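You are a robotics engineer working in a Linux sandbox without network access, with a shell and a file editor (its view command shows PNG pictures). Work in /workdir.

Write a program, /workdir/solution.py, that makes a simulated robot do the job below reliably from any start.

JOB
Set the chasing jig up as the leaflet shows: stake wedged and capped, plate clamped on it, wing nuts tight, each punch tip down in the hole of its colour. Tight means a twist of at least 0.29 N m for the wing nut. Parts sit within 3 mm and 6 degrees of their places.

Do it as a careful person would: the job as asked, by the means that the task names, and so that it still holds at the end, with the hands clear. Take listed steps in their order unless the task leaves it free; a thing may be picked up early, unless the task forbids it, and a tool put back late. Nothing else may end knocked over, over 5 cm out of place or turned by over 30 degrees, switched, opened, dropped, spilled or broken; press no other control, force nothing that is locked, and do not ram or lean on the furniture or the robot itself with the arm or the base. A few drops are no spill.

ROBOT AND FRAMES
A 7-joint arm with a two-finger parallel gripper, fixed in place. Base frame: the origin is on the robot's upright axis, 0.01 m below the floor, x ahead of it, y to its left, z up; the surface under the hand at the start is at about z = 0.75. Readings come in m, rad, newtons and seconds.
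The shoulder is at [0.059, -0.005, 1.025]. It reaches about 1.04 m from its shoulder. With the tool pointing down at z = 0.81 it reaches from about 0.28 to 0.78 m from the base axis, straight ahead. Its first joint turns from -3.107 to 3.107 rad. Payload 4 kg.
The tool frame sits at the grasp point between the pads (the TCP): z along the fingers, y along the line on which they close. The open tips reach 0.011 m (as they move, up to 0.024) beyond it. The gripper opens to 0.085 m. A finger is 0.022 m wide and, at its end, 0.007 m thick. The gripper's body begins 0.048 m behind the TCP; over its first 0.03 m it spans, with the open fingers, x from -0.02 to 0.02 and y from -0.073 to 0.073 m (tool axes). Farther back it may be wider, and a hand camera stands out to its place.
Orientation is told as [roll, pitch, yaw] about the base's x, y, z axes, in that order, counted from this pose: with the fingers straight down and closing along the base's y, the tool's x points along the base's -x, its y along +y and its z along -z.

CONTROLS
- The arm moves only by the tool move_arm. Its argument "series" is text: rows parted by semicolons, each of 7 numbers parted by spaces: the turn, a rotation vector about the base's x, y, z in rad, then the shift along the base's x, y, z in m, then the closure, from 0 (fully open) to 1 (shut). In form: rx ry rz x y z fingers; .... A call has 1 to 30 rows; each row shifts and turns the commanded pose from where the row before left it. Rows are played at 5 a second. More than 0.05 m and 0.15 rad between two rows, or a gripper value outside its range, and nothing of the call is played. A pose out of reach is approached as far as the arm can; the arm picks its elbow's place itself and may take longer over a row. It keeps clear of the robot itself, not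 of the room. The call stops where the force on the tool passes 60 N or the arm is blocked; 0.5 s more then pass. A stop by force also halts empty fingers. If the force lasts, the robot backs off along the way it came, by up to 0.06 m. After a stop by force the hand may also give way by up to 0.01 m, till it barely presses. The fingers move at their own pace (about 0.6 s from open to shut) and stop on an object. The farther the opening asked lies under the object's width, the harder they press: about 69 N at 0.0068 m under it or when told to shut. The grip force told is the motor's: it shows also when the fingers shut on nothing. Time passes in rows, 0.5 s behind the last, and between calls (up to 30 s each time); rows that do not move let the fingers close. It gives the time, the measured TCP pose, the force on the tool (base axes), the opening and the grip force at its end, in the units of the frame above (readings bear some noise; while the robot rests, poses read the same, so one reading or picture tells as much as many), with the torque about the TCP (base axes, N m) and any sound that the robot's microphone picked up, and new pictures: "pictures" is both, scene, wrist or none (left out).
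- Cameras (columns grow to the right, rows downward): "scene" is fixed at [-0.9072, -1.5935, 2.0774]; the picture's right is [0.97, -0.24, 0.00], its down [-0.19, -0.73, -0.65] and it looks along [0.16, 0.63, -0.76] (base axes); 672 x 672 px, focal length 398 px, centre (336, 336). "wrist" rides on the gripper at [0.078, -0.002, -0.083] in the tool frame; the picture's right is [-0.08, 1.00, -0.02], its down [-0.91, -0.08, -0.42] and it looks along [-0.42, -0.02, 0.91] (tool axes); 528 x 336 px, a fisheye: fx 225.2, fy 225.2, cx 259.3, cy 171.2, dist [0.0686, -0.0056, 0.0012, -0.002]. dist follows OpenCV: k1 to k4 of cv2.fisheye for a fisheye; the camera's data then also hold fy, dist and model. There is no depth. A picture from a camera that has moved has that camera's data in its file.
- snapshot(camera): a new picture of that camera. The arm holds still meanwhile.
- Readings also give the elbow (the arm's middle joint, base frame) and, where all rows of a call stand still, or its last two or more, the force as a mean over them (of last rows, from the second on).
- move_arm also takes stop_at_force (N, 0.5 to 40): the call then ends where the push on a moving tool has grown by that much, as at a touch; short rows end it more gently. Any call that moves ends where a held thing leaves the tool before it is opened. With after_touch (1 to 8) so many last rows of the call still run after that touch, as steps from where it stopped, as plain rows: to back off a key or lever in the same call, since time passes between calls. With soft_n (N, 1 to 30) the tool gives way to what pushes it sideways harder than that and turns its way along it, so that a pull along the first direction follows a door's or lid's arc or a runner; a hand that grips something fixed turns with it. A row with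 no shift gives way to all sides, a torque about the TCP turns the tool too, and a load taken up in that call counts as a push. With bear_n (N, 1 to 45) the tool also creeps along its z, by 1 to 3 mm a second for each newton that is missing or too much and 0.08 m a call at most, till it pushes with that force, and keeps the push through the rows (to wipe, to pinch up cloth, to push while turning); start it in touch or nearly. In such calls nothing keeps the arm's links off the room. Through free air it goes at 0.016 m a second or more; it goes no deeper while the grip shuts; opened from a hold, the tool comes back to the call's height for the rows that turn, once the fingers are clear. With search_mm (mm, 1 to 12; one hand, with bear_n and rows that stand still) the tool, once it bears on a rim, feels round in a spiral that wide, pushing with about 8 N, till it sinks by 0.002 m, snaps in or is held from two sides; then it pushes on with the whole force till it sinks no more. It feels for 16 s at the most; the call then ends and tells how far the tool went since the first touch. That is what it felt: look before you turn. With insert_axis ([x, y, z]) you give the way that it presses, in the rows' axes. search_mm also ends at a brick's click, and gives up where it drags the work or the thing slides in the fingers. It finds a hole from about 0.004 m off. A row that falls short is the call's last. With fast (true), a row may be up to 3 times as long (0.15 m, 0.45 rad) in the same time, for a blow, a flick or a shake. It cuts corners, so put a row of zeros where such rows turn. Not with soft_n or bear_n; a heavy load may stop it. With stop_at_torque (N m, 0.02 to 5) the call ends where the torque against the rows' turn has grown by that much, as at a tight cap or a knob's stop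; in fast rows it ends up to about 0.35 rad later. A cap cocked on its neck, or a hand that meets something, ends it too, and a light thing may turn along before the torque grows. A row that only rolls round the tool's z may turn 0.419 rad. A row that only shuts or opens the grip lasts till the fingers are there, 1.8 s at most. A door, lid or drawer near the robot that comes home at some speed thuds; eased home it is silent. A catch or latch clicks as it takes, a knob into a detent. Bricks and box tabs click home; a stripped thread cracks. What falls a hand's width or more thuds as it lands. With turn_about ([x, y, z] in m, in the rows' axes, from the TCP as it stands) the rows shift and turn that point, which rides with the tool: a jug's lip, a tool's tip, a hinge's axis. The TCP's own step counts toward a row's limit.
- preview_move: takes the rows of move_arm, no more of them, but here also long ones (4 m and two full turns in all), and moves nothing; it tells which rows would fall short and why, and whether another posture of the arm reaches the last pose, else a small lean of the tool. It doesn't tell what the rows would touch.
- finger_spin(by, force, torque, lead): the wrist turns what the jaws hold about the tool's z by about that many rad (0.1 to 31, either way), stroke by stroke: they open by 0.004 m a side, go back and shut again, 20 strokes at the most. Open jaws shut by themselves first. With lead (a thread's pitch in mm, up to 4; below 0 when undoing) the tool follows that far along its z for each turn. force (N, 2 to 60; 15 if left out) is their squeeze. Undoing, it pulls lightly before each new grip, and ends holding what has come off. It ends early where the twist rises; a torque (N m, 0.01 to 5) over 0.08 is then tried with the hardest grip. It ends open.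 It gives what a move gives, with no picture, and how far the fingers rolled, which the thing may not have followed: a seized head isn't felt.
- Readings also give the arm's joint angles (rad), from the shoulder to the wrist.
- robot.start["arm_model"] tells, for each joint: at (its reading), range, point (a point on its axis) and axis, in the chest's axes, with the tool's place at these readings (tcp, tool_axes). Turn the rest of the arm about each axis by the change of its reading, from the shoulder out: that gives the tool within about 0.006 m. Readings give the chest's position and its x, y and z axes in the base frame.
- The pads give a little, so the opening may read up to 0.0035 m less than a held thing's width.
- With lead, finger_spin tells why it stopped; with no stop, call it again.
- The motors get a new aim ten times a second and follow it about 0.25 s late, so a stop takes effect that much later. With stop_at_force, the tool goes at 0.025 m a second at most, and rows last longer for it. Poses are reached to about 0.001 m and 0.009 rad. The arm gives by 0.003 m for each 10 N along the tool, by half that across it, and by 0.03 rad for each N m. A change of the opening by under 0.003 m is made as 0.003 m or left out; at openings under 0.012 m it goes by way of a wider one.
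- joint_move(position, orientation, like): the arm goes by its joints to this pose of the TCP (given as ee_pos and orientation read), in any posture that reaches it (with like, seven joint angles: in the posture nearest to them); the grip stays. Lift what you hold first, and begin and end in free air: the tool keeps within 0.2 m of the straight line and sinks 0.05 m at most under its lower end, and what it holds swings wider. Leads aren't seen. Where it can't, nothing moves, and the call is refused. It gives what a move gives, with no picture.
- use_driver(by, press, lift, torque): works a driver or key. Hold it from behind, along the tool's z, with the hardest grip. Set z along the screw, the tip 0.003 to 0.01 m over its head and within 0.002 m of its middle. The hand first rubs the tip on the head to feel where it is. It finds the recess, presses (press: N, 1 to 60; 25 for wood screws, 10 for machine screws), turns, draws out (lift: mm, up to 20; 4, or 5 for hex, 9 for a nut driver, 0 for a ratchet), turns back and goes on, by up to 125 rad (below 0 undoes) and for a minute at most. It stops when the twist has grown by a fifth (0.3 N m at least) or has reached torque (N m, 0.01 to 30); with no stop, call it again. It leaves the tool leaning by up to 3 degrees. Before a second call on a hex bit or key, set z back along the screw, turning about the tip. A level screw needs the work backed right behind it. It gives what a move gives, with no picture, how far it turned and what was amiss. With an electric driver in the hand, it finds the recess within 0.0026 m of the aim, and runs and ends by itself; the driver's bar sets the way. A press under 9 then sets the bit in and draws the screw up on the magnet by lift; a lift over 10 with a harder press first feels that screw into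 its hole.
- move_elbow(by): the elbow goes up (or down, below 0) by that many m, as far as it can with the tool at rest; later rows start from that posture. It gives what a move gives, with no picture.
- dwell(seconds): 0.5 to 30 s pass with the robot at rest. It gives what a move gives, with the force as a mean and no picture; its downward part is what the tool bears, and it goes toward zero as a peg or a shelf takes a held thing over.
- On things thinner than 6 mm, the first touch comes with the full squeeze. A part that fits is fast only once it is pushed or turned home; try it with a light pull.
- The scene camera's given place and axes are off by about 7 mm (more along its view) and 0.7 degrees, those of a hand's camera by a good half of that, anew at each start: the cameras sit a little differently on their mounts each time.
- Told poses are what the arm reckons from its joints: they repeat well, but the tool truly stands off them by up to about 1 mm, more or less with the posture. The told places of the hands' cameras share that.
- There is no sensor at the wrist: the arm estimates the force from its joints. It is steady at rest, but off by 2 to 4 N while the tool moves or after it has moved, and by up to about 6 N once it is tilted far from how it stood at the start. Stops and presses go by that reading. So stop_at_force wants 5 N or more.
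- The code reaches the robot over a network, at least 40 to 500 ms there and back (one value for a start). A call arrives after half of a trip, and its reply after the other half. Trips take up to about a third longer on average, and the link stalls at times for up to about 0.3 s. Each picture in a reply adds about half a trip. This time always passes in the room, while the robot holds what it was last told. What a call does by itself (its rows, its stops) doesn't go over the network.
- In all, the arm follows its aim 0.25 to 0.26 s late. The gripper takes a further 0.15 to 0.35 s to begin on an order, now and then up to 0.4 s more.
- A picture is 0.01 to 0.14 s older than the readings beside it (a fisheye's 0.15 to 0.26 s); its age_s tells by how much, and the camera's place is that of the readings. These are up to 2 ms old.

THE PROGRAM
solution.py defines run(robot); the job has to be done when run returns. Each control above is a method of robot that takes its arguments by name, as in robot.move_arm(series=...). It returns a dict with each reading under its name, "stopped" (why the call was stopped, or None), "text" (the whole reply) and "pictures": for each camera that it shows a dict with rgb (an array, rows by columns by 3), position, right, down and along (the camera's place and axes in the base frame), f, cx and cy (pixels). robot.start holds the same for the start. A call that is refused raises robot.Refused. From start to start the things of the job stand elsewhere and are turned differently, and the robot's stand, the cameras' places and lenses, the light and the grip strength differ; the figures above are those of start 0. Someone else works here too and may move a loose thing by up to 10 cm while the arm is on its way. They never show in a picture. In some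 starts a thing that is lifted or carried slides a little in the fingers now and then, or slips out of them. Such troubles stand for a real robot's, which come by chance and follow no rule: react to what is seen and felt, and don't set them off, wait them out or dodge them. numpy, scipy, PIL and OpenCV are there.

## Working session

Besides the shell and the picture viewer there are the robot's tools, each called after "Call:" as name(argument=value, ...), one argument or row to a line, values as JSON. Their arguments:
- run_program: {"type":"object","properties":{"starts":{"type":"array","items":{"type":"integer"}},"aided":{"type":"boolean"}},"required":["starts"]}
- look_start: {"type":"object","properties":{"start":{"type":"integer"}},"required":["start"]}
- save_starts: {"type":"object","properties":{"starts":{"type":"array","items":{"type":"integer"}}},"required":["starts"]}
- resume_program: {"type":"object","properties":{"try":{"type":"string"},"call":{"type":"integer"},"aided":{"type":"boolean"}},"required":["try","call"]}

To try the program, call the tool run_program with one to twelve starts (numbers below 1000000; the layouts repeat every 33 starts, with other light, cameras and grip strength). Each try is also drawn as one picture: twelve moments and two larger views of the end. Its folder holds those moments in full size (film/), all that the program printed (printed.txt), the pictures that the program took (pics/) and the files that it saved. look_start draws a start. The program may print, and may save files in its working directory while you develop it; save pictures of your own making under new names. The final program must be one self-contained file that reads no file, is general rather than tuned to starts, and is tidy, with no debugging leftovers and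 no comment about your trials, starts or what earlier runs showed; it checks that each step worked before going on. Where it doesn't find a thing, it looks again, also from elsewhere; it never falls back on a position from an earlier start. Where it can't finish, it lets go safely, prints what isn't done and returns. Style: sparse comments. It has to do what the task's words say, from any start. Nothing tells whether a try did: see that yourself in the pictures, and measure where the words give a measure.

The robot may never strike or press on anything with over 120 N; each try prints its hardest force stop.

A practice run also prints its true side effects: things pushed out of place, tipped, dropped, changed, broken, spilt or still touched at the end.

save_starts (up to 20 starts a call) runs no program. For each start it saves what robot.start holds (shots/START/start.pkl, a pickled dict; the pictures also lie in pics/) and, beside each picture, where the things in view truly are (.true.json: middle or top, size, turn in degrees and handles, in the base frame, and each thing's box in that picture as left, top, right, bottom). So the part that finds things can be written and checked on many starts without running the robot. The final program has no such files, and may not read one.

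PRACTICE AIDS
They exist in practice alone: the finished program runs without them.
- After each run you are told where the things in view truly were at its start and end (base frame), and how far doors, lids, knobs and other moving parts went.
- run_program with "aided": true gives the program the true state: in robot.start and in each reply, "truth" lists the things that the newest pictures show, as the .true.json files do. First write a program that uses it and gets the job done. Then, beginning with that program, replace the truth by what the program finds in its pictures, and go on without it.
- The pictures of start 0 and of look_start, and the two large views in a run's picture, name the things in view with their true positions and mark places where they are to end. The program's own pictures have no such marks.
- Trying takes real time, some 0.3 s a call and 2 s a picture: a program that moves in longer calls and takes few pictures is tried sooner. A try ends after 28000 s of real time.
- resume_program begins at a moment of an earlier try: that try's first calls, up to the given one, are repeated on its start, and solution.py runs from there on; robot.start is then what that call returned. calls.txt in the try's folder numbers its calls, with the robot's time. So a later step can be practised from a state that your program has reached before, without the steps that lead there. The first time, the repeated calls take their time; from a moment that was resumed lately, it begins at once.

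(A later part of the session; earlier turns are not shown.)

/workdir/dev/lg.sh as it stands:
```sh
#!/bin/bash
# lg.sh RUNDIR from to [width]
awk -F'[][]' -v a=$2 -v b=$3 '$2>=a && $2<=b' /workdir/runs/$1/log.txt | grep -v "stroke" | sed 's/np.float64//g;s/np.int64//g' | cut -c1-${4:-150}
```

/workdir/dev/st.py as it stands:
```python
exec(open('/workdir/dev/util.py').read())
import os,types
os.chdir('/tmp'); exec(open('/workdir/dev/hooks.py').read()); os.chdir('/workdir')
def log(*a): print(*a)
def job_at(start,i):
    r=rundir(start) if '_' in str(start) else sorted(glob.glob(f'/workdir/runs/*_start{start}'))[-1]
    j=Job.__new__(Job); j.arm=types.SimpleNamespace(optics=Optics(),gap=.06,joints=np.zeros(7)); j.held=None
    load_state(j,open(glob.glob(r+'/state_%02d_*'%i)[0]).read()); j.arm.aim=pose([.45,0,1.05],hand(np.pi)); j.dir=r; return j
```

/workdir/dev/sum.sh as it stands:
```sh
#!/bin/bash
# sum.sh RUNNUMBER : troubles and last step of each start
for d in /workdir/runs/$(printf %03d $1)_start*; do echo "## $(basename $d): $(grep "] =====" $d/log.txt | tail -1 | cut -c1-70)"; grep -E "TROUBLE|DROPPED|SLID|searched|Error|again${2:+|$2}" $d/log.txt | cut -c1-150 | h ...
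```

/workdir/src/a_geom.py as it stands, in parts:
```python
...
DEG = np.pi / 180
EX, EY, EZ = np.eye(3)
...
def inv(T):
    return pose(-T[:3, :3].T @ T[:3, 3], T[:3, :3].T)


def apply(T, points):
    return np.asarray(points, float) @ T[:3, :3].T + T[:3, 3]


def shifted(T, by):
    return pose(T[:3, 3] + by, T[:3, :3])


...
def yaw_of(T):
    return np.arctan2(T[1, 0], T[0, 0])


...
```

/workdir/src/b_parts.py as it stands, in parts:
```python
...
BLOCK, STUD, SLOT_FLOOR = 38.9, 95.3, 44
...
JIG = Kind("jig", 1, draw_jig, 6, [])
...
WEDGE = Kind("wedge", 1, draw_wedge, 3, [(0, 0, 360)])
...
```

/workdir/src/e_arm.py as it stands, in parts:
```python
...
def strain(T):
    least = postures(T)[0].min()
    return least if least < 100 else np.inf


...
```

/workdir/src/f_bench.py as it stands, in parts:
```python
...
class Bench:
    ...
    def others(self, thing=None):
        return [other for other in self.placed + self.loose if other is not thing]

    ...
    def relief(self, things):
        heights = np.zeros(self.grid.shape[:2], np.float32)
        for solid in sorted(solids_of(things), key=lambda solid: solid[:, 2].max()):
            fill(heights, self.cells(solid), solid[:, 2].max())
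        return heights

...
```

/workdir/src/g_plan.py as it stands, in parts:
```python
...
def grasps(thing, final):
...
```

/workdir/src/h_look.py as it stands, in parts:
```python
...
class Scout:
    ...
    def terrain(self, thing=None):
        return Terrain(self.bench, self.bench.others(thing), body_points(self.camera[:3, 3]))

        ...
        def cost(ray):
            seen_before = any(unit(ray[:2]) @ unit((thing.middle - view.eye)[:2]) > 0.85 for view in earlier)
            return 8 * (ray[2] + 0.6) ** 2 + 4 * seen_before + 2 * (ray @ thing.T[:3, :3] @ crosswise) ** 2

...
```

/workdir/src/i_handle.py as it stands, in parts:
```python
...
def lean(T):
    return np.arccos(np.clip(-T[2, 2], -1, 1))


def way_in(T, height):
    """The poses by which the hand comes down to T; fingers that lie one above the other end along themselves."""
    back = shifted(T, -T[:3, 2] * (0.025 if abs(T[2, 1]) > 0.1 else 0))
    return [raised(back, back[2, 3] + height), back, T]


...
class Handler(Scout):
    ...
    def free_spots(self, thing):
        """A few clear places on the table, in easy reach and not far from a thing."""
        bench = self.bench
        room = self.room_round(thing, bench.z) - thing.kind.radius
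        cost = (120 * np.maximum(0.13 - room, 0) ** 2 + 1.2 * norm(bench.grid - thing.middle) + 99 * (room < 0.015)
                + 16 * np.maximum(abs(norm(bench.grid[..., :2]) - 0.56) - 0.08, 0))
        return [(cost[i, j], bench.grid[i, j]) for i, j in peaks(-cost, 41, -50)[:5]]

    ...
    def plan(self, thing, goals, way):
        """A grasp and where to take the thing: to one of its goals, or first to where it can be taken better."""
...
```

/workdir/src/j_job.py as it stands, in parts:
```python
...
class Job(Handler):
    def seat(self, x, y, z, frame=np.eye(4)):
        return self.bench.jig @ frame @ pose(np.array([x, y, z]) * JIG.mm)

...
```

Call:
run_program(
  starts=[3022,3023,3024,3025,3026,3027,3028,3029,3030,3031,3032],
)

```text
start 3022: the program ran to its end; ended at 1513 s after 793 calls; force stops 0; side effects: none; picture: runs/063_start3022/film.png
truly, at the start (base frame, m): round steel stake middle [0.674, 0.299, 0.789], turned 32.0 degrees; pale wedge middle [0.353, 0.658, 0.76], turned -40.0 degrees; leather cap middle [0.237, 0.702, 0.759], turned 24.0 degrees; fish scale plate middle [0.392, 0.469, 0.759], turned -36.0 degrees; clamp dog middle [0.724, -0.058, 0.755], turned -163.0 degrees; clamp dog middle [0.679, 0.033, 0.755], turned -71.0 degrees; clamp dog middle [0.469, -0.032, 0.755], turned -25.0 degrees; red banded punch middle [0.61, -0.162, 0.806], turned -128.0 degrees; yellow banded punch middle [0.587, -0.075, 0.806], turned 128.0 degrees; green banded punch middle [0.575, -0.031, 0.806], turned 41.0 degrees; blue banded punch middle [0.598, -0.118, 0.806], turned -157.0 degrees; wing nut middle [0.372, 0.064, 0.758], turned 100.0 degrees; wing nut middle [0.511, -0.232, 0.758], turned 12.0 degrees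; wing nut middle [0.741, -0.209, 0.758], turned -146.0 degrees
truly, at the end (base frame, m): pale wedge middle [0.461, 0.225, 0.807], turned -80.0 degrees; fish scale plate middle [0.479, 0.229, 0.878], turned -41.0 degrees; clamp dog middle [0.447, 0.135, 0.893], turned -110.0 degrees; clamp dog middle [0.576, 0.247, 0.893], turned 11.0 degrees; clamp dog middle [0.416, 0.304, 0.893], turned 130.0 degrees; red banded punch middle [0.457, 0.056, 0.825], turned -109.0 degrees; yellow banded punch middle [0.504, 0.064, 0.825], turned 167.0 degrees; green banded punch middle [0.551, 0.072, 0.825], turned 52.0 degrees; blue banded punch middle [0.597, 0.082, 0.825], turned -131.0 degrees; wing nut middle [0.578, 0.247, 0.909], turned 102.0 degrees; wing nut middle [0.415, 0.306, 0.909], turned 111.0 degrees; wing nut middle [0.446, 0.135, 0.909], turned -112.0 degrees; punch stand middle [0.592, -0.096, 0.776], turned -75.0 degrees; stake keeper middle [0.596, 0.484, 0.77], turned -31.0 degrees
Wing nut tightened with 0.64 N m.
Wing nut tightened with 0.59 N m.
Wing nut tightened with 1.15 N m.
The chasing jig is set up.

start 3023: the program ran to its end; ended at 1494 s after 737 calls; force stops 0; side effects: none; picture: runs/063_start3023/film.png
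truly, at the start (base frame, m): round steel stake middle [0.616, 0.108, 0.788], turned 105.0 degrees; pale wedge middle [0.324, 0.397, 0.759], turned 126.0 degrees; leather cap middle [0.638, 0.401, 0.758], turned 118.0 degrees; fish scale plate middle [0.384, 0.219, 0.758], turned 17.0 degrees; clamp dog middle [0.272, -0.055, 0.754], turned -102.0 degrees; clamp dog middle [0.374, -0.347, 0.754], turned 90.0 degrees; clamp dog middle [0.293, -0.211, 0.754], turned 44.0 degrees; red banded punch middle [0.426, -0.452, 0.805], turned -160.0 degrees; yellow banded punch middle [0.443, -0.41, 0.805], turned -38.0 degrees; green banded punch middle [0.476, -0.326, 0.805], turned 159.0 degrees; blue banded punch middle [0.459, -0.368, 0.805], turned 96.0 degrees; wing nut middle [0.259, -0.364, 0.757], turned -144.0 degrees; wing nut middle [0.318, -0.308, 0.757], turned 146.0 degrees; wing nut middle [0.533, -0.393, 0.757], turned -40.0 degrees; punch stand middle [0.451, -0.389, 0.775], turned -112.0 degrees
truly, at the end (base frame, m): pale wedge middle [0.409, -0.014, 0.805], turned -91.0 degrees; fish scale plate middle [0.429, -0.013, 0.877], turned -15.0 degrees; clamp dog middle [0.528, -0.015, 0.892], turned -1.0 degrees; clamp dog middle [0.378, -0.098, 0.892], turned -121.0 degrees; clamp dog middle [0.381, 0.074, 0.892], turned 119.0 degrees; red banded punch middle [0.373, -0.18, 0.823], turned -136.0 degrees; yellow banded punch middle [0.419, -0.181, 0.823], turned 25.0 degrees; green banded punch middle [0.466, -0.181, 0.823], turned 134.0 degrees; blue banded punch middle [0.514, -0.183, 0.823], turned 121.0 degrees; wing nut middle [0.38, 0.075, 0.908], turned -65.0 degrees; wing nut middle [0.529, -0.016, 0.908], turned -85.0 degrees; wing nut middle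 [0.376, -0.1, 0.908], turned -121.0 degrees; stake keeper middle [0.555, 0.245, 0.769], turned -106.0 degrees; leaflet middle [0.797, 0.018, 0.887], turned -97.0 degrees
Wing nut tightened with 0.70 N m.
Wing nut tightened with 0.75 N m.
Wing nut tightened with 1.08 N m.
The chasing jig is set up.

start 3024: the program ran to its end; ended at 2415 s after 1170 calls; force stops 0; side effects: none; picture: runs/063_start3024/film.png
truly, at the start (base frame, m): round steel stake middle [0.501, 0.601, 0.786], turned 58.0 degrees; pale wedge middle [0.523, 0.698, 0.756], turned 104.0 degrees; leather cap middle [0.318, 0.663, 0.755], turned 33.0 degrees; fish scale plate middle [0.349, 0.482, 0.755], turned 19.0 degrees; clamp dog middle [0.549, -0.131, 0.751], turned 12.0 degrees; clamp dog middle [0.759, -0.219, 0.751], turned -145.0 degrees; clamp dog middle [0.544, -0.216, 0.751], turned 164.0 degrees; red banded punch middle [0.669, -0.109, 0.804], turned 29.0 degrees; yellow banded punch middle [0.631, -0.024, 0.804], turned -74.0 degrees; green banded punch middle [0.612, 0.019, 0.804], turned 128.0 degrees; blue banded punch middle [0.65, -0.066, 0.804], turned 71.0 degrees; wing nut middle [0.469, -0.004, 0.754], turned 134.0 degrees; wing nut middle [0.348, 0.182, 0.754], turned 160.0 degrees; wing nut middle [0.744, 0.047, 0.754], turned -20.0 degrees; punch stand middle [0.64, -0.045, 0.773], turned -66.0 degrees
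truly, at the end (base frame, m): fish scale plate middle [0.495, 0.257, 0.878], turned 4.0 degrees; clamp dog middle [0.593, 0.281, 0.894], turned 15.0 degrees; clamp dog middle [0.466, 0.158, 0.894], turned -105.0 degrees; clamp dog middle [0.424, 0.33, 0.894], turned 134.0 degrees; red banded punch middle [0.482, 0.076, 0.823], turned 49.0 degrees; yellow banded punch middle [0.53, 0.088, 0.823], turned -41.0 degrees; green banded punch middle [0.576, 0.1, 0.823], turned 136.0 degrees; blue banded punch middle [0.624, 0.111, 0.823], turned 91.0 degrees; wing nut middle [0.423, 0.332, 0.91], turned 132.0 degrees; wing nut middle [0.466, 0.157, 0.91], turned 98.0 degrees; wing nut middle [0.595, 0.281, 0.91], turned 144.0 degrees; stake keeper middle [0.579, 0.515, 0.767], turned -84.0 degrees; leaflet middle [0.784, 0.357, 0.884], turned -82.0 degrees; punch stand middle [0.64, -0.045, 0.773], turned -66.0 degrees
Wing nut tightened with 0.77 N m.
Wing nut tightened with 0.79 N m.
Wing nut tightened with 0.86 N m.
The chasing jig is set up.

start 3025: the program ran to its end; ended at 1671 s after 771 calls; force stops 0; side effects: none; picture: runs/063_start3025/film.png
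truly, at the start (base frame, m): round steel stake middle [0.358, 0.829, 0.766], turned -144.0 degrees; pale wedge middle [0.278, 0.737, 0.74], turned 102.0 degrees; leather cap middle [0.492, 0.593, 0.738], turned 95.0 degrees; fish scale plate middle [0.143, 0.596, 0.739], turned -19.0 degrees; clamp dog middle [0.303, 0.285, 0.735], turned 166.0 degrees; clamp dog middle [0.68, 0.358, 0.735], turned -31.0 degrees; clamp dog middle [0.46, 0.13, 0.735], turned -81.0 degrees; red banded punch middle [0.746, 0.199, 0.782], turned -72.0 degrees; yellow banded punch middle [0.68, 0.249, 0.782], turned 91.0 degrees; green banded punch middle [0.713, 0.224, 0.782], turned -1.0 degrees; blue banded punch middle [0.646, 0.273, 0.782], turned 45.0 degrees; wing nut middle [0.59, 0.158, 0.737], turned 127.0 degrees; wing nut middle [0.728, 0.087, 0.737], turned -118.0 degrees; wing nut middle [0.615, 0.461, 0.737], turned -87.0 degrees
truly, at the end (base frame, m): pale wedge middle [0.396, 0.407, 0.783], turned -48.0 degrees; fish scale plate middle [0.409, 0.419, 0.847], turned -52.0 degrees; clamp dog middle [0.322, 0.447, 0.861], turned 163.0 degrees; clamp dog middle [0.476, 0.479, 0.861], turned 42.0 degrees; clamp dog middle [0.428, 0.33, 0.861], turned -78.0 degrees; red banded punch middle [0.475, 0.273, 0.798], turned -82.0 degrees; yellow banded punch middle [0.507, 0.302, 0.798], turned 155.0 degrees; green banded punch middle [0.54, 0.331, 0.798], turned 16.0 degrees; blue banded punch middle [0.571, 0.361, 0.798], turned 51.0 degrees; wing nut middle [0.321, 0.447, 0.876], turned -102.0 degrees; wing nut middle [0.428, 0.329, 0.876], turned -111.0 degrees; wing nut middle [0.476, 0.481, 0.876], turned 62.0 degrees; stake keeper middle [0.337, 0.613, 0.749],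 turned -36.0 degrees; leaflet middle [0.66, 0.675, 0.865], turned -57.0 degrees
Wing nut tightened with 0.79 N m.
Wing nut tightened with 0.82 N m.
Wing nut tightened with 0.67 N m.
The chasing jig is set up.

start 3026: the program ran to its end; ended at 1717 s after 863 calls; force stops 0; side effects: none; picture: runs/063_start3026/film.png
truly, at the start (base frame, m): round steel stake middle [0.221, 0.676, 0.788], turned 78.0 degrees; pale wedge middle [0.118, 0.653, 0.759], turned 49.0 degrees; leather cap middle [0.038, 0.604, 0.757], turned -17.0 degrees; fish scale plate middle [0.15, 0.47, 0.758], turned 110.0 degrees; clamp dog middle [0.667, 0.234, 0.753], turned -115.0 degrees; clamp dog middle [0.334, 0.126, 0.753], turned 9.0 degrees; clamp dog middle [0.594, 0.341, 0.753], turned 102.0 degrees; red banded punch middle [0.652, -0.005, 0.806], turned -51.0 degrees; yellow banded punch middle [0.579, 0.051, 0.806], turned 64.0 degrees; green banded punch middle [0.542, 0.08, 0.806], turned -105.0 degrees; blue banded punch middle [0.615, 0.023, 0.806], turned 137.0 degrees; wing nut middle [0.313, 0.195, 0.756], turned -14.0 degrees; wing nut middle [0.525, -0.025, 0.756], turned 169.0 degrees; wing nut middle [0.387, 0.062, 0.756], turned -172.0 degrees; punch stand middle [0.597, 0.037, 0.775], turned -38.0 degrees
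truly, at the end (base frame, m): pale wedge middle [0.375, 0.301, 0.806], turned -56.0 degrees; fish scale plate middle [0.39, 0.312, 0.88], turned 70.0 degrees; clamp dog middle [0.397, 0.21, 0.895], turned -86.0 degrees; clamp dog middle [0.301, 0.357, 0.895], turned 154.0 degrees; clamp dog middle [0.477, 0.368, 0.895], turned 34.0 degrees; red banded punch middle [0.44, 0.138, 0.825], turned -28.0 degrees; yellow banded punch middle [0.481, 0.166, 0.825], turned -87.0 degrees; green banded punch middle [0.521, 0.192, 0.825], turned -100.0 degrees; blue banded punch middle [0.562, 0.219, 0.825], turned 151.0 degrees; wing nut middle [0.478, 0.368, 0.911], turned 109.0 degrees; wing nut middle [0.398, 0.209, 0.911], turned -75.0 degrees; wing nut middle [0.299, 0.358, 0.911], turned 123.0 degrees; stake keeper middle [0.387, 0.583, 0.79], turned -71.0 degrees; leaflet middle [0.669, 0.516, 0.878], turned -52.0 degrees; punch stand middle [0.596, 0.037, 0.775], turned -37.0 degrees
Wing nut tightened with 0.77 N m.
Wing nut tightened with 0.73 N m.
Wing nut tightened with 0.65 N m.
The chasing jig is set up.

start 3027: the program ran to its end; ended at 1558 s after 824 calls; force stops 0; side effects: none; picture: runs/063_start3027/film.png
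truly, at the start (base frame, m): round steel stake middle [0.17, 0.775, 0.773], turned -56.0 degrees; pale wedge middle [0.429, 0.675, 0.743], turned -152.0 degrees; leather cap middle [0.25, 0.663, 0.741], turned -166.0 degrees; fish scale plate middle [0.149, 0.552, 0.742], turned 165.0 degrees; clamp dog middle [0.511, 0.185, 0.737], turned -169.0 degrees; clamp dog middle [0.562, 0.144, 0.737], turned 51.0 degrees; clamp dog middle [0.481, 0.024, 0.737], turned 151.0 degrees; red banded punch middle [0.653, 0.287, 0.79], turned -87.0 degrees; yellow banded punch middle [0.714, 0.16, 0.79], turned 132.0 degrees; green banded punch middle [0.673, 0.245, 0.79], turned -148.0 degrees; blue banded punch middle [0.693, 0.202, 0.79], turned -138.0 degrees; wing nut middle [0.323, 0.197, 0.74], turned 65.0 degrees; wing nut middle [0.624, -0.046, 0.74], turned -32.0 degrees; wing nut middle [0.566, -0.125, 0.74], turned -11.0 degrees; stake keeper middle [0.349, 0.593, 0.753], turned -66.0 degrees
truly, at the end (base frame, m): pale wedge middle [0.364, 0.37, 0.791], turned -58.0 degrees; fish scale plate middle [0.381, 0.38, 0.865], turned 153.0 degrees; clamp dog middle [0.468, 0.436, 0.881], turned 31.0 degrees; clamp dog middle [0.29, 0.429, 0.881], turned 152.0 degrees; clamp dog middle [0.386, 0.278, 0.881], turned -88.0 degrees; red banded punch middle [0.427, 0.205, 0.81], turned -91.0 degrees; yellow banded punch middle [0.469, 0.231, 0.81], turned 167.0 degrees; green banded punch middle [0.509, 0.256, 0.81], turned -172.0 degrees; blue banded punch middle [0.551, 0.282, 0.81], turned -125.0 degrees; wing nut middle [0.469, 0.436, 0.898], turned -111.0 degrees; wing nut middle [0.289, 0.429, 0.898], turned 80.0 degrees; wing nut middle [0.385, 0.276, 0.898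], turned -120.0 degrees; stake keeper middle [0.349, 0.593, 0.753], turned -66.0 degrees
Wing nut tightened with 1.05 N m.
Wing nut tightened with 1.30 N m.
Wing nut tightened with 0.84 N m.
The chasing jig is set up.

start 3028: the program ran to its end; ended at 1667 s after 774 calls; force stops 0; side effects: none; picture: runs/063_start3028/film.png
truly, at the start (base frame, m): round steel stake middle [0.504, 0.389, 0.788], turned -90.0 degrees; pale wedge middle [0.377, 0.586, 0.758], turned 46.0 degrees; leather cap middle [0.264, 0.595, 0.757], turned -23.0 degrees; fish scale plate middle [0.079, 0.463, 0.757], turned 120.0 degrees; clamp dog middle [0.533, -0.051, 0.753], turned -161.0 degrees; clamp dog middle [0.595, -0.101, 0.753], turned -59.0 degrees; clamp dog middle [0.233, 0.238, 0.753], turned 91.0 degrees; red banded punch middle [0.748, 0.113, 0.805], turned 84.0 degrees; yellow banded punch middle [0.687, 0.182, 0.805], turned 53.0 degrees; green banded punch middle [0.657, 0.216, 0.805], turned 95.0 degrees; blue banded punch middle [0.718, 0.147, 0.805], turned -37.0 degrees; wing nut middle [0.562, 0.112, 0.756], turned 96.0 degrees; wing nut middle [0.305, 0.106, 0.756], turned -31.0 degrees; stake keeper middle [0.334, 0.504, 0.768], turned -43.0 degrees
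truly, at the end (base frame, m): pale wedge middle [0.361, 0.269, 0.805], turned -52.0 degrees; fish scale plate middle [0.376, 0.28, 0.878], turned 67.0 degrees; clamp dog middle [0.283, 0.319, 0.894], turned 158.0 degrees; clamp dog middle [0.39, 0.18, 0.894], turned -82.0 degrees; clamp dog middle [0.456, 0.342, 0.894], turned 38.0 degrees; red banded punch middle [0.438, 0.113, 0.824], turned 94.0 degrees; yellow banded punch middle [0.476, 0.143, 0.824], turned 96.0 degrees; green banded punch middle [0.513, 0.172, 0.824], turned 92.0 degrees; blue banded punch middle [0.552, 0.202, 0.824], turned -23.0 degrees; wing nut middle [0.39, 0.179, 0.91], turned -49.0 degrees; wing nut middle [0.282, 0.319, 0.91], turned 164.0 degrees; wing nut middle [0.457, 0.343, 0.91], turned 148.0 degrees; stake keeper middle [0.334, 0.504, 0.768], turned -43.0 degrees; leaflet middle [0.661, 0.524, 0.884], turned -47.0 degrees; punch stand middle [0.703, 0.165, 0.775], turned -49.0 degrees
Wing nut tightened with 0.94 N m.
Wing nut tightened with 0.76 N m.
Wing nut tightened with 0.81 N m.
The chasing jig is set up.

start 3029: the program ran to its end; ended at 1486 s after 819 calls; force stops 0; side effects: none; picture: runs/063_start3029/film.png
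truly, at the start (base frame, m): round steel stake middle [0.759, 0.313, 0.779], turned 81.0 degrees; pale wedge middle [0.688, 0.408, 0.752], turned -93.0 degrees; leather cap middle [0.576, 0.49, 0.751], turned 172.0 degrees; fish scale plate middle [0.528, 0.269, 0.751], turned 18.0 degrees; clamp dog middle [0.364, 0.017, 0.747], turned 10.0 degrees; clamp dog middle [0.721, -0.171, 0.747], turned -151.0 degrees; clamp dog middle [0.333, -0.182, 0.747], turned 115.0 degrees; red banded punch middle [0.514, -0.374, 0.795], turned 51.0 degrees; yellow banded punch middle [0.52, -0.333, 0.795], turned 8.0 degrees; green banded punch middle [0.527, -0.291, 0.795], turned 153.0 degrees; blue banded punch middle [0.534, -0.25, 0.795], turned -5.0 degrees; wing nut middle [0.3, -0.371, 0.75], turned -105.0 degrees; wing nut middle [0.517, -0.177, 0.75], turned -128.0 degrees; wing nut middle [0.643, -0.478, 0.75], turned 68.0 degrees
truly, at the end (base frame, m): fish scale plate middle [0.527, 0.035, 0.862], turned 4.0 degrees; clamp dog middle [0.501, 0.125, 0.876], turned 106.0 degrees; clamp dog middle [0.616, 0.014, 0.876], turned -14.0 degrees; clamp dog middle [0.463, -0.031, 0.876], turned -134.0 degrees; red banded punch middle [0.441, -0.104, 0.812], turned 79.0 degrees; yellow banded punch middle [0.484, -0.114, 0.812], turned 62.0 degrees; green banded punch middle [0.527, -0.125, 0.812], turned 164.0 degrees; blue banded punch middle [0.569, -0.135, 0.812], turned 1.0 degrees; wing nut middle [0.501, 0.126, 0.891], turned 3.0 degrees; wing nut middle [0.618, 0.013, 0.891], turned -15.0 degrees; wing nut middle [0.462, -0.032, 0.891], turned -28.0 degrees; stake keeper middle [0.744, 0.136, 0.761], turned -66.0 degrees; punch stand middle [0.524, -0.312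, 0.767], turned -99.0 degrees
Wing nut tightened with 0.71 N m.
Wing nut tightened with 0.59 N m.
Wing nut tightened with 0.76 N m.
The chasing jig is set up.

start 3030: the program ran to its end; ended at 1900 s after 824 calls; force stops 0; side effects: none; picture: runs/063_start3030/film.png
truly, at the start (base frame, m): round steel stake middle [0.451, 0.66, 0.78], turned 10.0 degrees; fish scale plate middle [0.266, 0.489, 0.752], turned -150.0 degrees; clamp dog middle [0.424, 0.133, 0.748], turned 7.0 degrees; clamp dog middle [0.64, -0.028, 0.748], turned -105.0 degrees; clamp dog middle [0.654, 0.357, 0.748], turned -172.0 degrees; red banded punch middle [0.693, 0.079, 0.795], turned -4.0 degrees; yellow banded punch middle [0.654, 0.153, 0.795], turned -14.0 degrees; green banded punch middle [0.713, 0.043, 0.795], turned 161.0 degrees; blue banded punch middle [0.674, 0.116, 0.795], turned -53.0 degrees; wing nut middle [0.533, 0.072, 0.751], turned -8.0 degrees; wing nut middle [0.301, 0.313, 0.751], turned -97.0 degrees; wing nut middle [0.799, 0.082, 0.751], turned -37.0 degrees; punch stand middle [0.683, 0.098, 0.768], turned -62.0 degrees
truly, at the end (base frame, m): fish scale plate middle [0.436, 0.348, 0.862], turned -158.0 degrees; clamp dog middle [0.351, 0.384, 0.876], turned 157.0 degrees; clamp dog middle [0.447, 0.256, 0.876], turned -84.0 degrees; clamp dog middle [0.508, 0.402, 0.876], turned 37.0 degrees; red banded punch middle [0.489, 0.193, 0.813], turned 4.0 degrees; yellow banded punch middle [0.524, 0.219, 0.813], turned -5.0 degrees; green banded punch middle [0.56, 0.246, 0.813], turned -158.0 degrees; blue banded punch middle [0.594, 0.272, 0.813], turned -41.0 degrees; wing nut middle [0.35, 0.384, 0.891], turned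 -166.0 degrees; wing nut middle [0.51, 0.403, 0.891], turned -176.0 degrees; wing nut middle [0.447, 0.255, 0.891], turned 0.0 degrees; stake keeper middle [0.374, 0.624, 0.762], turned 8.0 degrees
Wing nut tightened with 0.78 N m.
Wing nut tightened with 0.85 N m.
Wing nut tightened with 0.85 N m.
The chasing jig is set up.

start 3031: the program ran to its end; ended at 1737 s after 832 calls; force stops 0; side effects: none; picture: runs/063_start3031/film.png
truly, at the start (base frame, m): round steel stake middle [0.171, 0.666, 0.77], turned 22.0 degrees; pale wedge middle [-0.128, 0.728, 0.744], turned -177.0 degrees; leather cap middle [0.299, 0.699, 0.742], turned 95.0 degrees; fish scale plate middle [0.006, 0.821, 0.743], turned 103.0 degrees; clamp dog middle [0.451, 0.405, 0.739], turned 180.0 degrees; clamp dog middle [0.439, 0.179, 0.739], turned -20.0 degrees; clamp dog middle [0.502, 0.54, 0.739], turned -114.0 degrees; red banded punch middle [0.589, 0.321, 0.786], turned -149.0 degrees; yellow banded punch middle [0.622, 0.295, 0.786], turned -59.0 degrees; green banded punch middle [0.654, 0.269, 0.786], turned -96.0 degrees; blue banded punch middle [0.556, 0.347, 0.786], turned 163.0 degrees; wing nut middle [0.563, 0.436, 0.741], turned -43.0 degrees; wing nut middle [0.263, 0.285, 0.741], turned -167.0 degrees; wing nut middle [0.428, 0.29, 0.741], turned -78.0 degrees
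truly, at the end (base frame, m): fish scale plate middle [0.242, 0.507, 0.853], turned 166.0 degrees; clamp dog middle [0.306, 0.574, 0.867], turned 47.0 degrees; clamp dog middle [0.269, 0.419, 0.867], turned -74.0 degrees; clamp dog middle [0.152, 0.529, 0.867], turned 166.0 degrees; red banded punch middle [0.321, 0.365, 0.803], turned -127.0 degrees; yellow banded punch middle [0.351, 0.397, 0.803], turned -34.0 degrees; green banded punch middle [0.381, 0.428, 0.803], turned -72.0 degrees; blue banded punch middle [0.411, 0.46, 0.803], turned 173.0 degrees; wing nut middle [0.306, 0.575, 0.882], turned 178.0 degrees; wing nut middle [0.152, 0.529, 0.882], turned 13.0 degrees; wing nut middle [0.269, 0.418, 0.882], turned -2.0 degrees; stake keeper middle [0.117, 0.746, 0.753], turned -22.0 degrees
Wing nut tightened with 0.74 N m.
Wing nut tightened with 0.78 N m.
Wing nut tightened with 0.62 N m.
The chasing jig is set up.

start 3032: the program ran to its end; ended at 1624 s after 758 calls; force stops 0; side effects: none; picture: runs/063_start3032/film.png
truly, at the start (base frame, m): round steel stake middle [0.808, -0.227, 0.778], turned 117.0 degrees; pale wedge middle [0.83, -0.002, 0.749], turned 116.0 degrees; leather cap middle [0.851, -0.119, 0.748], turned -147.0 degrees; fish scale plate middle [0.605, -0.005, 0.748], turned -51.0 degrees; clamp dog middle [0.345, -0.179, 0.744], turned -38.0 degrees; clamp dog middle [0.259, -0.5, 0.744], turned 135.0 degrees; clamp dog middle [0.289, -0.402, 0.744], turned 155.0 degrees; red banded punch middle [0.311, -0.595, 0.794], turned 150.0 degrees; yellow banded punch middle [0.438, -0.552, 0.794], turned -64.0 degrees; green banded punch middle [0.396, -0.567, 0.794], turned -137.0 degrees;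 blue banded punch middle [0.353, -0.581, 0.794], turned 8.0 degrees; wing nut middle [0.185, -0.612, 0.747], turned -173.0 degrees; wing nut middle [0.172, -0.409, 0.747], turned -180.0 degrees; wing nut middle [0.36, -0.49, 0.747], turned 87.0 degrees
truly, at the end (base frame, m): pale wedge middle [0.451, -0.247, 0.795], turned -138.0 degrees; fish scale plate middle [0.462, -0.261, 0.866], turned -86.0 degrees; clamp dog middle [0.529, -0.335, 0.881], turned -48.0 degrees; clamp dog middle [0.367, -0.281, 0.881], turned -169.0 degrees; clamp dog middle [0.495, -0.168, 0.881], turned 72.0 degrees; red banded punch middle [0.303, -0.332, 0.813], turned 158.0 degrees; yellow banded punch middle [0.335, -0.367, 0.813], turned -55.0 degrees; green banded punch middle [0.366, -0.401, 0.813], turned -154.0 degrees; blue banded punch middle [0.397, -0.437, 0.813], turned 14.0 degrees; wing nut middle [0.365, -0.281, 0.897], turned 88.0 degrees; wing nut middle [0.494, -0.167, 0.897], turned -71.0 degrees; wing nut middle [0.529, -0.336, 0.897], turned -82.0 degrees; stake keeper middle [0.73, -0.156, 0.759], turned -135.0 degrees; leaflet middle [0.785, -0.464, 0.878], turned -140.0 degrees; punch stand middle [0.374, -0.574, 0.765], turned -161.0 degrees
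Wing nut tightened with 0.81 N m.
Wing nut tightened with 1.01 N m.
Wing nut tightened with 0.60 N m.
The chasing jig is set up.
```

```bash
cd /workdir && dev/sum.sh 63 "band look|dragged" 16 | grep -v searched
```

```text
## 063_start3022: [793] ===== end t 1512.7
[241]    SLID 
[269] TROUBLE the way was not free
[270] DROPPED wing nut at [ 0.4619 -0.1286  0.0283] from [0.3616 0.0627]
[270] TROUBLE the wing nut is not where it was
[383] TROUBLE the wing nut is not tight
[706]    SLID 
## 063_start3023: [737] ===== end t 1493.7
## 063_start3024: [1170] ===== end t 2415.0
[166] TROUBLE the wedge could not be taken the right way
[268] TROUBLE the wedge could not be taken the right way
[369] TROUBLE the wedge could not be taken the right way
[584]    SLID 
[645] TROUBLE the wing nut is not where it was
[666] TROUBLE the way was not free
[667] DROPPED wing nut at [0.7443 0.0496 0.0489] from [0.7482 0.0589]
[667] TROUBLE the wing nut is not where it was
## 063_start3025: [771] ===== end t 1670.8
[57]    SLID 
[122]    SLID 
## 063_start3026: [863] ===== end t 1716.6
[80]    SLID 
[263] dragged wing nut 0.5 [-52.  30.   0.] lean 17 [ 2.  -2.7  9.4]
[440] TROUBLE the way was not free
[755] TROUBLE the way was not free
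[756] DROPPED punch at [0.5583 0.0812 0.1936] from [0.5787 0.0516]
[756] TROUBLE the punch is not where it was
[828]    SLID 
## 063_start3027: [824] ===== end t 1557.5
## 063_start3028: [774] ===== end t 1667.3
## 063_start3029: [819] ===== end t 1486.1
[36] TROUBLE the stake is not where it was
[324] TROUBLE the wing nut was not gripped
[433] TROUBLE the wing nut is not tight
## 063_start3030: [824] ===== end t 1899.3
[56] TROUBLE the way was not free
[57] DROPPED stake at [0.4505 0.66   0.1499] from [0.4512 0.6598]
[57] TROUBLE the stake is not where it was
[467] TROUBLE the way was not free
[468] DROPPED wing nut at [0.532  0.07   0.0616] from [0.5342 0.0822]
[468] TROUBLE the wing nut is not where it was
## 063_start3031: [832] ===== end t 1736.4
[55] TROUBLE the way was not free
[56] DROPPED stake at [0.1724 0.6653 0.1511] from [0.1718 0.6658]
[56] TROUBLE the stake is not where it was
[109] TROUBLE the way was not free
[110] DROPPED stake at [0.     0.6081 0.0721] from [0.0389 0.6133]
[110] TROUBLE the stake is not where it was
[159] TROUBLE the wedge slipped
[160] DROPPED wedge at [-0.1275  0.7291  0.0248] from [-0.1277  0.729 ]
[160] TROUBLE the wedge is not where it was
[236] TROUBLE the way was not free
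[289] TROUBLE the dog is not where it was
[336]    SLID 
## 063_start3032: [758] ===== end t 1623.8
```

View /workdir/runs/063_start3024/film.png

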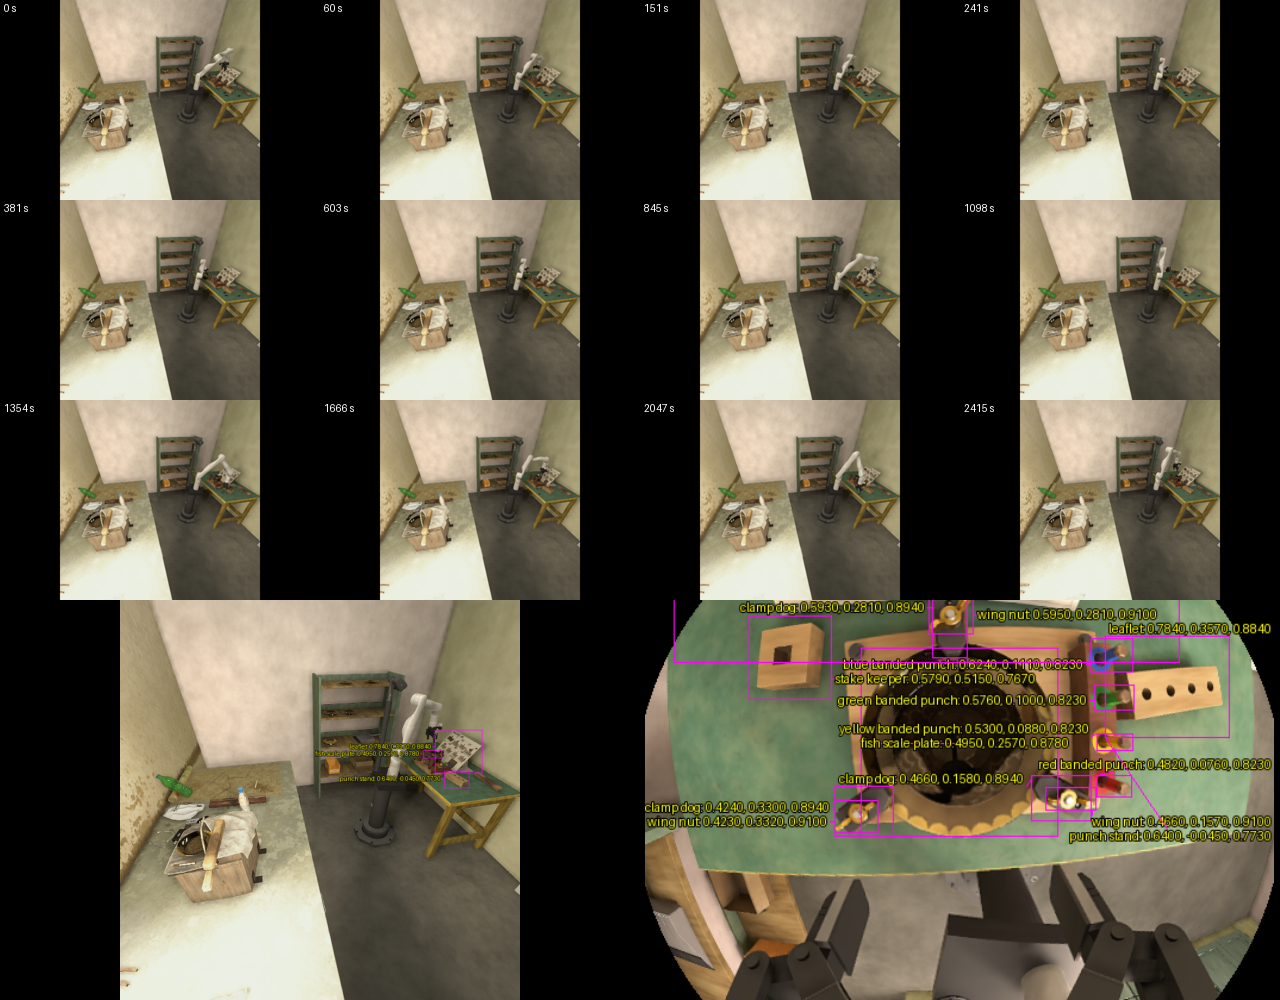

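```bash
cd /workdir && dev/lg.sh 063_start3024 60 460 170 | grep -v "ref \|reseat\|hover\|slant\|sighted" | head -90;  dev/lg.sh 063_start3026 436 446 170; dev/lg.sh 063_start3031 225 250 170;  dev/lg.sh 063_start3029 312 340 170
```

```text
[61] jig shift [-0.1  0.3  0. ] 0.9
[63] pressed 0.4 [0.6 0.2 0.4] [ 0.5 -1.6 -1.3]
[66] confirm stake 0.77 [ 0.4  0.5 -0. ] 
[66] ===== 3 feed the wedge t 182.8 cpu 71
[72] plan wedge inf
[72]   detour righted 7.42
[79] gripped wedge 0.1 39.6 lean 40
[89] set down 0.3
[96] plan wedge inf
[96]   detour righted 6.42
[104] gripped wedge 0.1 38.7 lean 30
[114] set down 0.3
[121] plan wedge inf
[121]   detour righted 6.33
[129] gripped wedge 0.1 39.1 lean 30
[139] set down -0.3
[146] plan wedge inf
[146]   detour righted 6.33
[154] gripped wedge 0.1 39.0 lean 30
[164] set down -0.2
[166] TROUBLE the wedge could not be taken the right way
[171] plan wedge inf
[171]   detour righted 6.34
[179] gripped wedge 0.1 38.8 lean 30
[189] set down 0.3
[196] plan wedge inf
[196]   detour righted 6.32
[204] gripped wedge 0.1 38.7 lean 30
[214] set down 0.5
[221] plan wedge inf
[221]   detour righted 6.34
[230] gripped wedge 0.1 38.4 lean 30
[240] set down -0.2
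[247] plan wedge inf
[247]   detour righted 6.34
[256] gripped wedge 0.1 38.6 lean 30
[266] set down -0.1
[268] TROUBLE the wedge could not be taken the right way
[273] plan wedge inf
[273]   detour righted 6.34
[281] gripped wedge 0.1 38.8 lean 30
[291] set down -0.1
[298] plan wedge inf
[298]   detour righted 6.33
[307] gripped wedge 0.1 38.7 lean 30
[317] set down 0.3
[324] plan wedge inf
[324]   detour righted 6.32
[332] gripped wedge 0.1 39.0 lean 30
[342] set down 0.1
[349] plan wedge inf
[349]   detour righted 6.33
[357] gripped wedge 0.1 39.4 lean 30
[367] set down -0.0
[369] TROUBLE the wedge could not be taken the right way
[386] stock [('plate', (1.19)), ('keeper', (1.09)), ('punch stand', (1.07)), ('punch', (0)), ('punch', (3)), ('punch', (1)), ('punch', (2)), ('cap', (1.38)), ('wedge', (1
[392] plan wedge inf
[392]   detour righted 6.34
[399] gripped wedge 0.1 38.6 lean 30
[409] set down 0.2
[416] plan wedge 5.25
[424] gripped wedge 0.1 38.7 lean 20
[434] jig shift [0. 0. 0.] 0.0
[439] pressed -2.7 [2.7 0.3 0.2] [-1.5 -2.2  0.6]
[441] ===== 4 drive the wedge t 1011.3 cpu 137
[447] pushed wedge -1.4 [-2.4 -1.  -0.4] lean 10
[451] confirm wedge 0.78 [ 0.6  0.1 -0. ] 
[451] ===== 5 cap the stake t 1027.6 cpu 137
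[456] plan cap 0.66
[436] gripped wing nut 1.2 74.1 lean 60
[437] ref [0.1 0.6 0.2] 
[440] no way True the held thing left the tool; the commanded pose is now the measured one
[440] TROUBLE the way was not free
[226] confirm cap 0.84 [-0.2  0.4 -0. ] 
[226] ===== 6 lay the plate t 551.6 cpu 121
[228] sighted plate 0.04 1.31 rest 0/0 0 
[228] plan plate 5.25
[231] hover plate 1.31 [ 0.1 -1.2 -0. ] 
[234] gripped plate 1.6 34.0 lean 48
[236] no way True None
[236] TROUBLE the way was not free
[248] sighted plate 0.04 1.3 rest 0/0 0 
[248] plan plate 5.34
[312] sighted wing nut 0.04 0.93 rest 90/17 0 
[315]   slant rest 90/0 
[315] plan wing nut inf
[315]   detour crosswise 4.67
[320] hover wing nut 0.91 [ 0.   0.3 -0. ] 
[322] gripped wing nut -12.0 0.1 lean 0
[324] TROUBLE the wing nut was not gripped
[328] sighted wing nut 0.04 0.81 rest 90/17 0 
[332]   slant rest 90/17 
[332] plan wing nut inf
[332]   detour righted 9.43
[338] hover wing nut 1.06 [-0.3 -0.1 -0. ] 
```

```bash
cd /workdir && cat > /tmp/a.py <<'E'
exec(open('/workdir/dev/st.py').read())
j=job_at('63_3024',3); w=[t for t in j.bench.loose if t.kind is WEDGE][0]; b=j.bench
print(w.middle,yaw_of(w.T)/DEG,'jig',b.jig[:3,3],yaw_of(b.jig)/DEG,JIG.mm)
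goal, way = j.seat(-34, 0, SLOT_FLOOR + 1), b.jig[:3, 0]
print(j.free_spots(w))
for k in range(3):
    g,T,f=j.plan(w,[goal],way); w.T=T; w.moves+=1; print(w.middle,yaw_of(w.T)/DEG, g.cost)
    print(j.free_spots(w))
ter=j.terrain(w)
for g in grasps(w,True):
    T=goal@inv(g.hold)
    c=ter.cost(T,g.width+.01)
    if np.isfinite(c) and g.opening>g.width+.01: print(round(g.cost,2),'grip x',apply(inv(g.hold),EZ*.015).round(3),'lean',round(lean(T)/DEG),'cam',round(g.hold[0,0],1),'put',round(c,2),round(ter.cost(shifted(T,-.06*way),g.width),2),'take',[round(ter.cost(X,g.opening),2) for X in way_in(g.tool,.05)],strain(g.tool))
h=np.maximum(b.clutter,b.relief(b.others()))-b.z
im=cv2.applyColorMap((np.clip(h/0.2,0,1)**.5*255).astype(np.uint8),cv2.COLORMAP_TURBO); im[b.table==0]//=2
cv2.imwrite('/workdir/pics/m.png',im[::-1,::-1])
E
python3 /tmp/a.py | sed 's/np.float64//g;s/array//g'
```

```text
[0.5219 0.7009 0.7558] -165.72055689243894 jig [0.494  0.2582 0.7453] 13.905114555709558 0.0010908316960103837
[((3.422718457225577), ([0.466 , 0.6522, 0.7453])), ((3.5579160225430586), ([ 0.65  , -0.2538,  0.7453])), ((4.584844915092763), ([ 0.792 , -0.0598,  0.7453]))]
plan wedge inf
  detour righted 7.4
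[0.466  0.6522 0.7558] 180.0 1.0471975511965976
[((3.343258471904208), ([0.464 , 0.6502, 0.7453])), ((3.5113624614039542), ([ 0.65  , -0.2538,  0.7453])), ((4.555825078283009), ([ 0.792 , -0.0598,  0.7453]))]
plan wedge inf
  detour righted 6.38
[0.464  0.6502 0.7558] 180.0 0.7853981633974483
[((3.342808173937865), ([0.464 , 0.6502, 0.7453])), ((3.5094918769157157), ([ 0.65  , -0.2538,  0.7453])), ((4.554647560037912), ([ 0.792 , -0.0598,  0.7453]))]
plan wedge inf
  detour righted 6.32
[0.464  0.6502 0.7558] 180.0 0.7853981633974483
[((3.342808173937865), ([0.464 , 0.6502, 0.7453])), ((3.5094918769157157), ([ 0.65  , -0.2538,  0.7453])), ((4.554647560037912), ([ 0.792 , -0.0598,  0.7453]))]
2.09 grip x [-0.052  0.     0.016] lean 30 cam -0.9 put 0.56 inf take [(inf), (inf), (inf)] inf
1.82 grip x [-0.052  0.     0.015] lean 20 cam -0.9 put 0.35 0.3 take [(inf), (inf), (inf)] inf
1.56 grip x [-0.05   0.     0.013] lean 10 cam -1.0 put 0.22 0.3 take [(inf), (inf), (inf)] inf
1.3 grip x [-0.055  0.     0.012] lean 0 cam -1.0 put 0.26 0.03 take [(inf), (inf), (inf)] inf
1.56 grip x [-0.059  0.     0.013] lean 10 cam -1.0 put 0.34 0.09 take [(inf), (inf), (inf)] inf
1.82 grip x [-0.057  0.     0.015] lean 20 cam -0.9 put 1.75 0.21 take [(inf), (inf), (inf)] inf
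0.36 grip x [-0.059  0.     0.013] lean 10 cam 1.0 put 0.2 0.0 take [(inf), (inf), (inf)] inf
0.1 grip x [-0.055  0.     0.012] lean 0 cam 1.0 put 0.2 0.02 take [(inf), (inf), (inf)] inf
0.36 grip x [-0.05   0.     0.013] lean 10 cam 1.0 put 0.22 0.3 take [(inf), (inf), (inf)] inf
0.62 grip x [-0.052  0.     0.015] lean 20 cam 0.9 put 0.35 0.3 take [(inf), (inf), (inf)] inf
0.89 grip x [-0.052  0.     0.016] lean 30 cam 0.9 put 0.56 inf take [(inf), (inf), (inf)] inf
1.99 grip x [-0.038  0.     0.016] lean 30 cam -0.9 put 0.74 inf take [(inf), (inf), (inf)] inf
1.72 grip x [-0.039  0.     0.015] lean 20 cam -0.9 put 0.55 0.31 take [(inf), (inf), (inf)] inf
1.46 grip x [-0.037  0.     0.013] lean 10 cam -1.0 put 0.4 0.28 take [(inf), (inf), (inf)] inf
1.2 grip x [-0.041  0.     0.012] lean 0 cam -1.0 put 1.08 0.02 take [(inf), (inf), (inf)] inf
1.46 grip x [-0.046  0.     0.013] lean 10 cam -1.0 put 1.16 0.1 take [(inf), (inf), (inf)] inf
1.72 grip x [-0.044  0.     0.015] lean 20 cam -0.9 put 1.77 0.21 take [(inf), (inf), (inf)] inf
0.26 grip x [-0.046  0.     0.013] lean 10 cam 1.0 put 1.0 0.0 take [(inf), (inf), (inf)] inf
0.0 grip x [-0.041  0.     0.012] lean 0 cam 1.0 put 1.0 0.0 take [(inf), (inf), (inf)] inf
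0.26 grip x [-0.037  0.     0.013] lean 10 cam 1.0 put 0.4 0.28 take [(inf), (inf), (inf)] inf
0.52 grip x [-0.039  0.     0.015] lean 20 cam 0.9 put 0.55 0.31 take [(inf), (inf), (inf)] inf
0.79 grip x [-0.038  0.     0.016] lean 30 cam 0.9 put 0.74 inf take [(inf), (inf), (inf)] inf
2.09 grip x [-0.028  0.     0.016] lean 30 cam -0.9 put 1.51 inf take [(inf), (inf), (inf)] inf
1.82 grip x [-0.028  0.     0.015] lean 20 cam -0.9 put 1.36 0.33 take [(inf), (inf), (inf)] inf
1.56 grip x [-0.026  0.     0.013] lean 10 cam -1.0 put 1.17 0.27 take [(inf), (inf), (inf)] inf
1.3 grip x [-0.031  0.     0.012] lean 0 cam -1.0 put 1.09 0.03 take [(inf), (inf), (inf)] inf
1.56 grip x [-0.035  0.     0.013] lean 10 cam -1.0 put 1.17 0.1 take [(inf), (inf), (inf)] inf
0.36 grip x [-0.035  0.     0.013] lean 10 cam 1.0 put 1.0 0.0 take [(inf), (inf), (inf)] inf
0.1 grip x [-0.031  0.     0.012] lean 0 cam 1.0 put 1.0 0.0 take [(inf), (inf), (inf)] inf
0.36 grip x [-0.026  0.     0.013] lean 10 cam 1.0 put 1.17 0.27 take [(inf), (inf), (inf)] inf
0.62 grip x [-0.028  0.     0.015] lean 20 cam 0.9 put 1.36 0.33 take [(inf), (inf), (inf)] inf
0.89 grip x [-0.028  0.     0.016] lean 30 cam 0.9 put 1.51 inf take [(inf), (inf), (inf)] inf
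```

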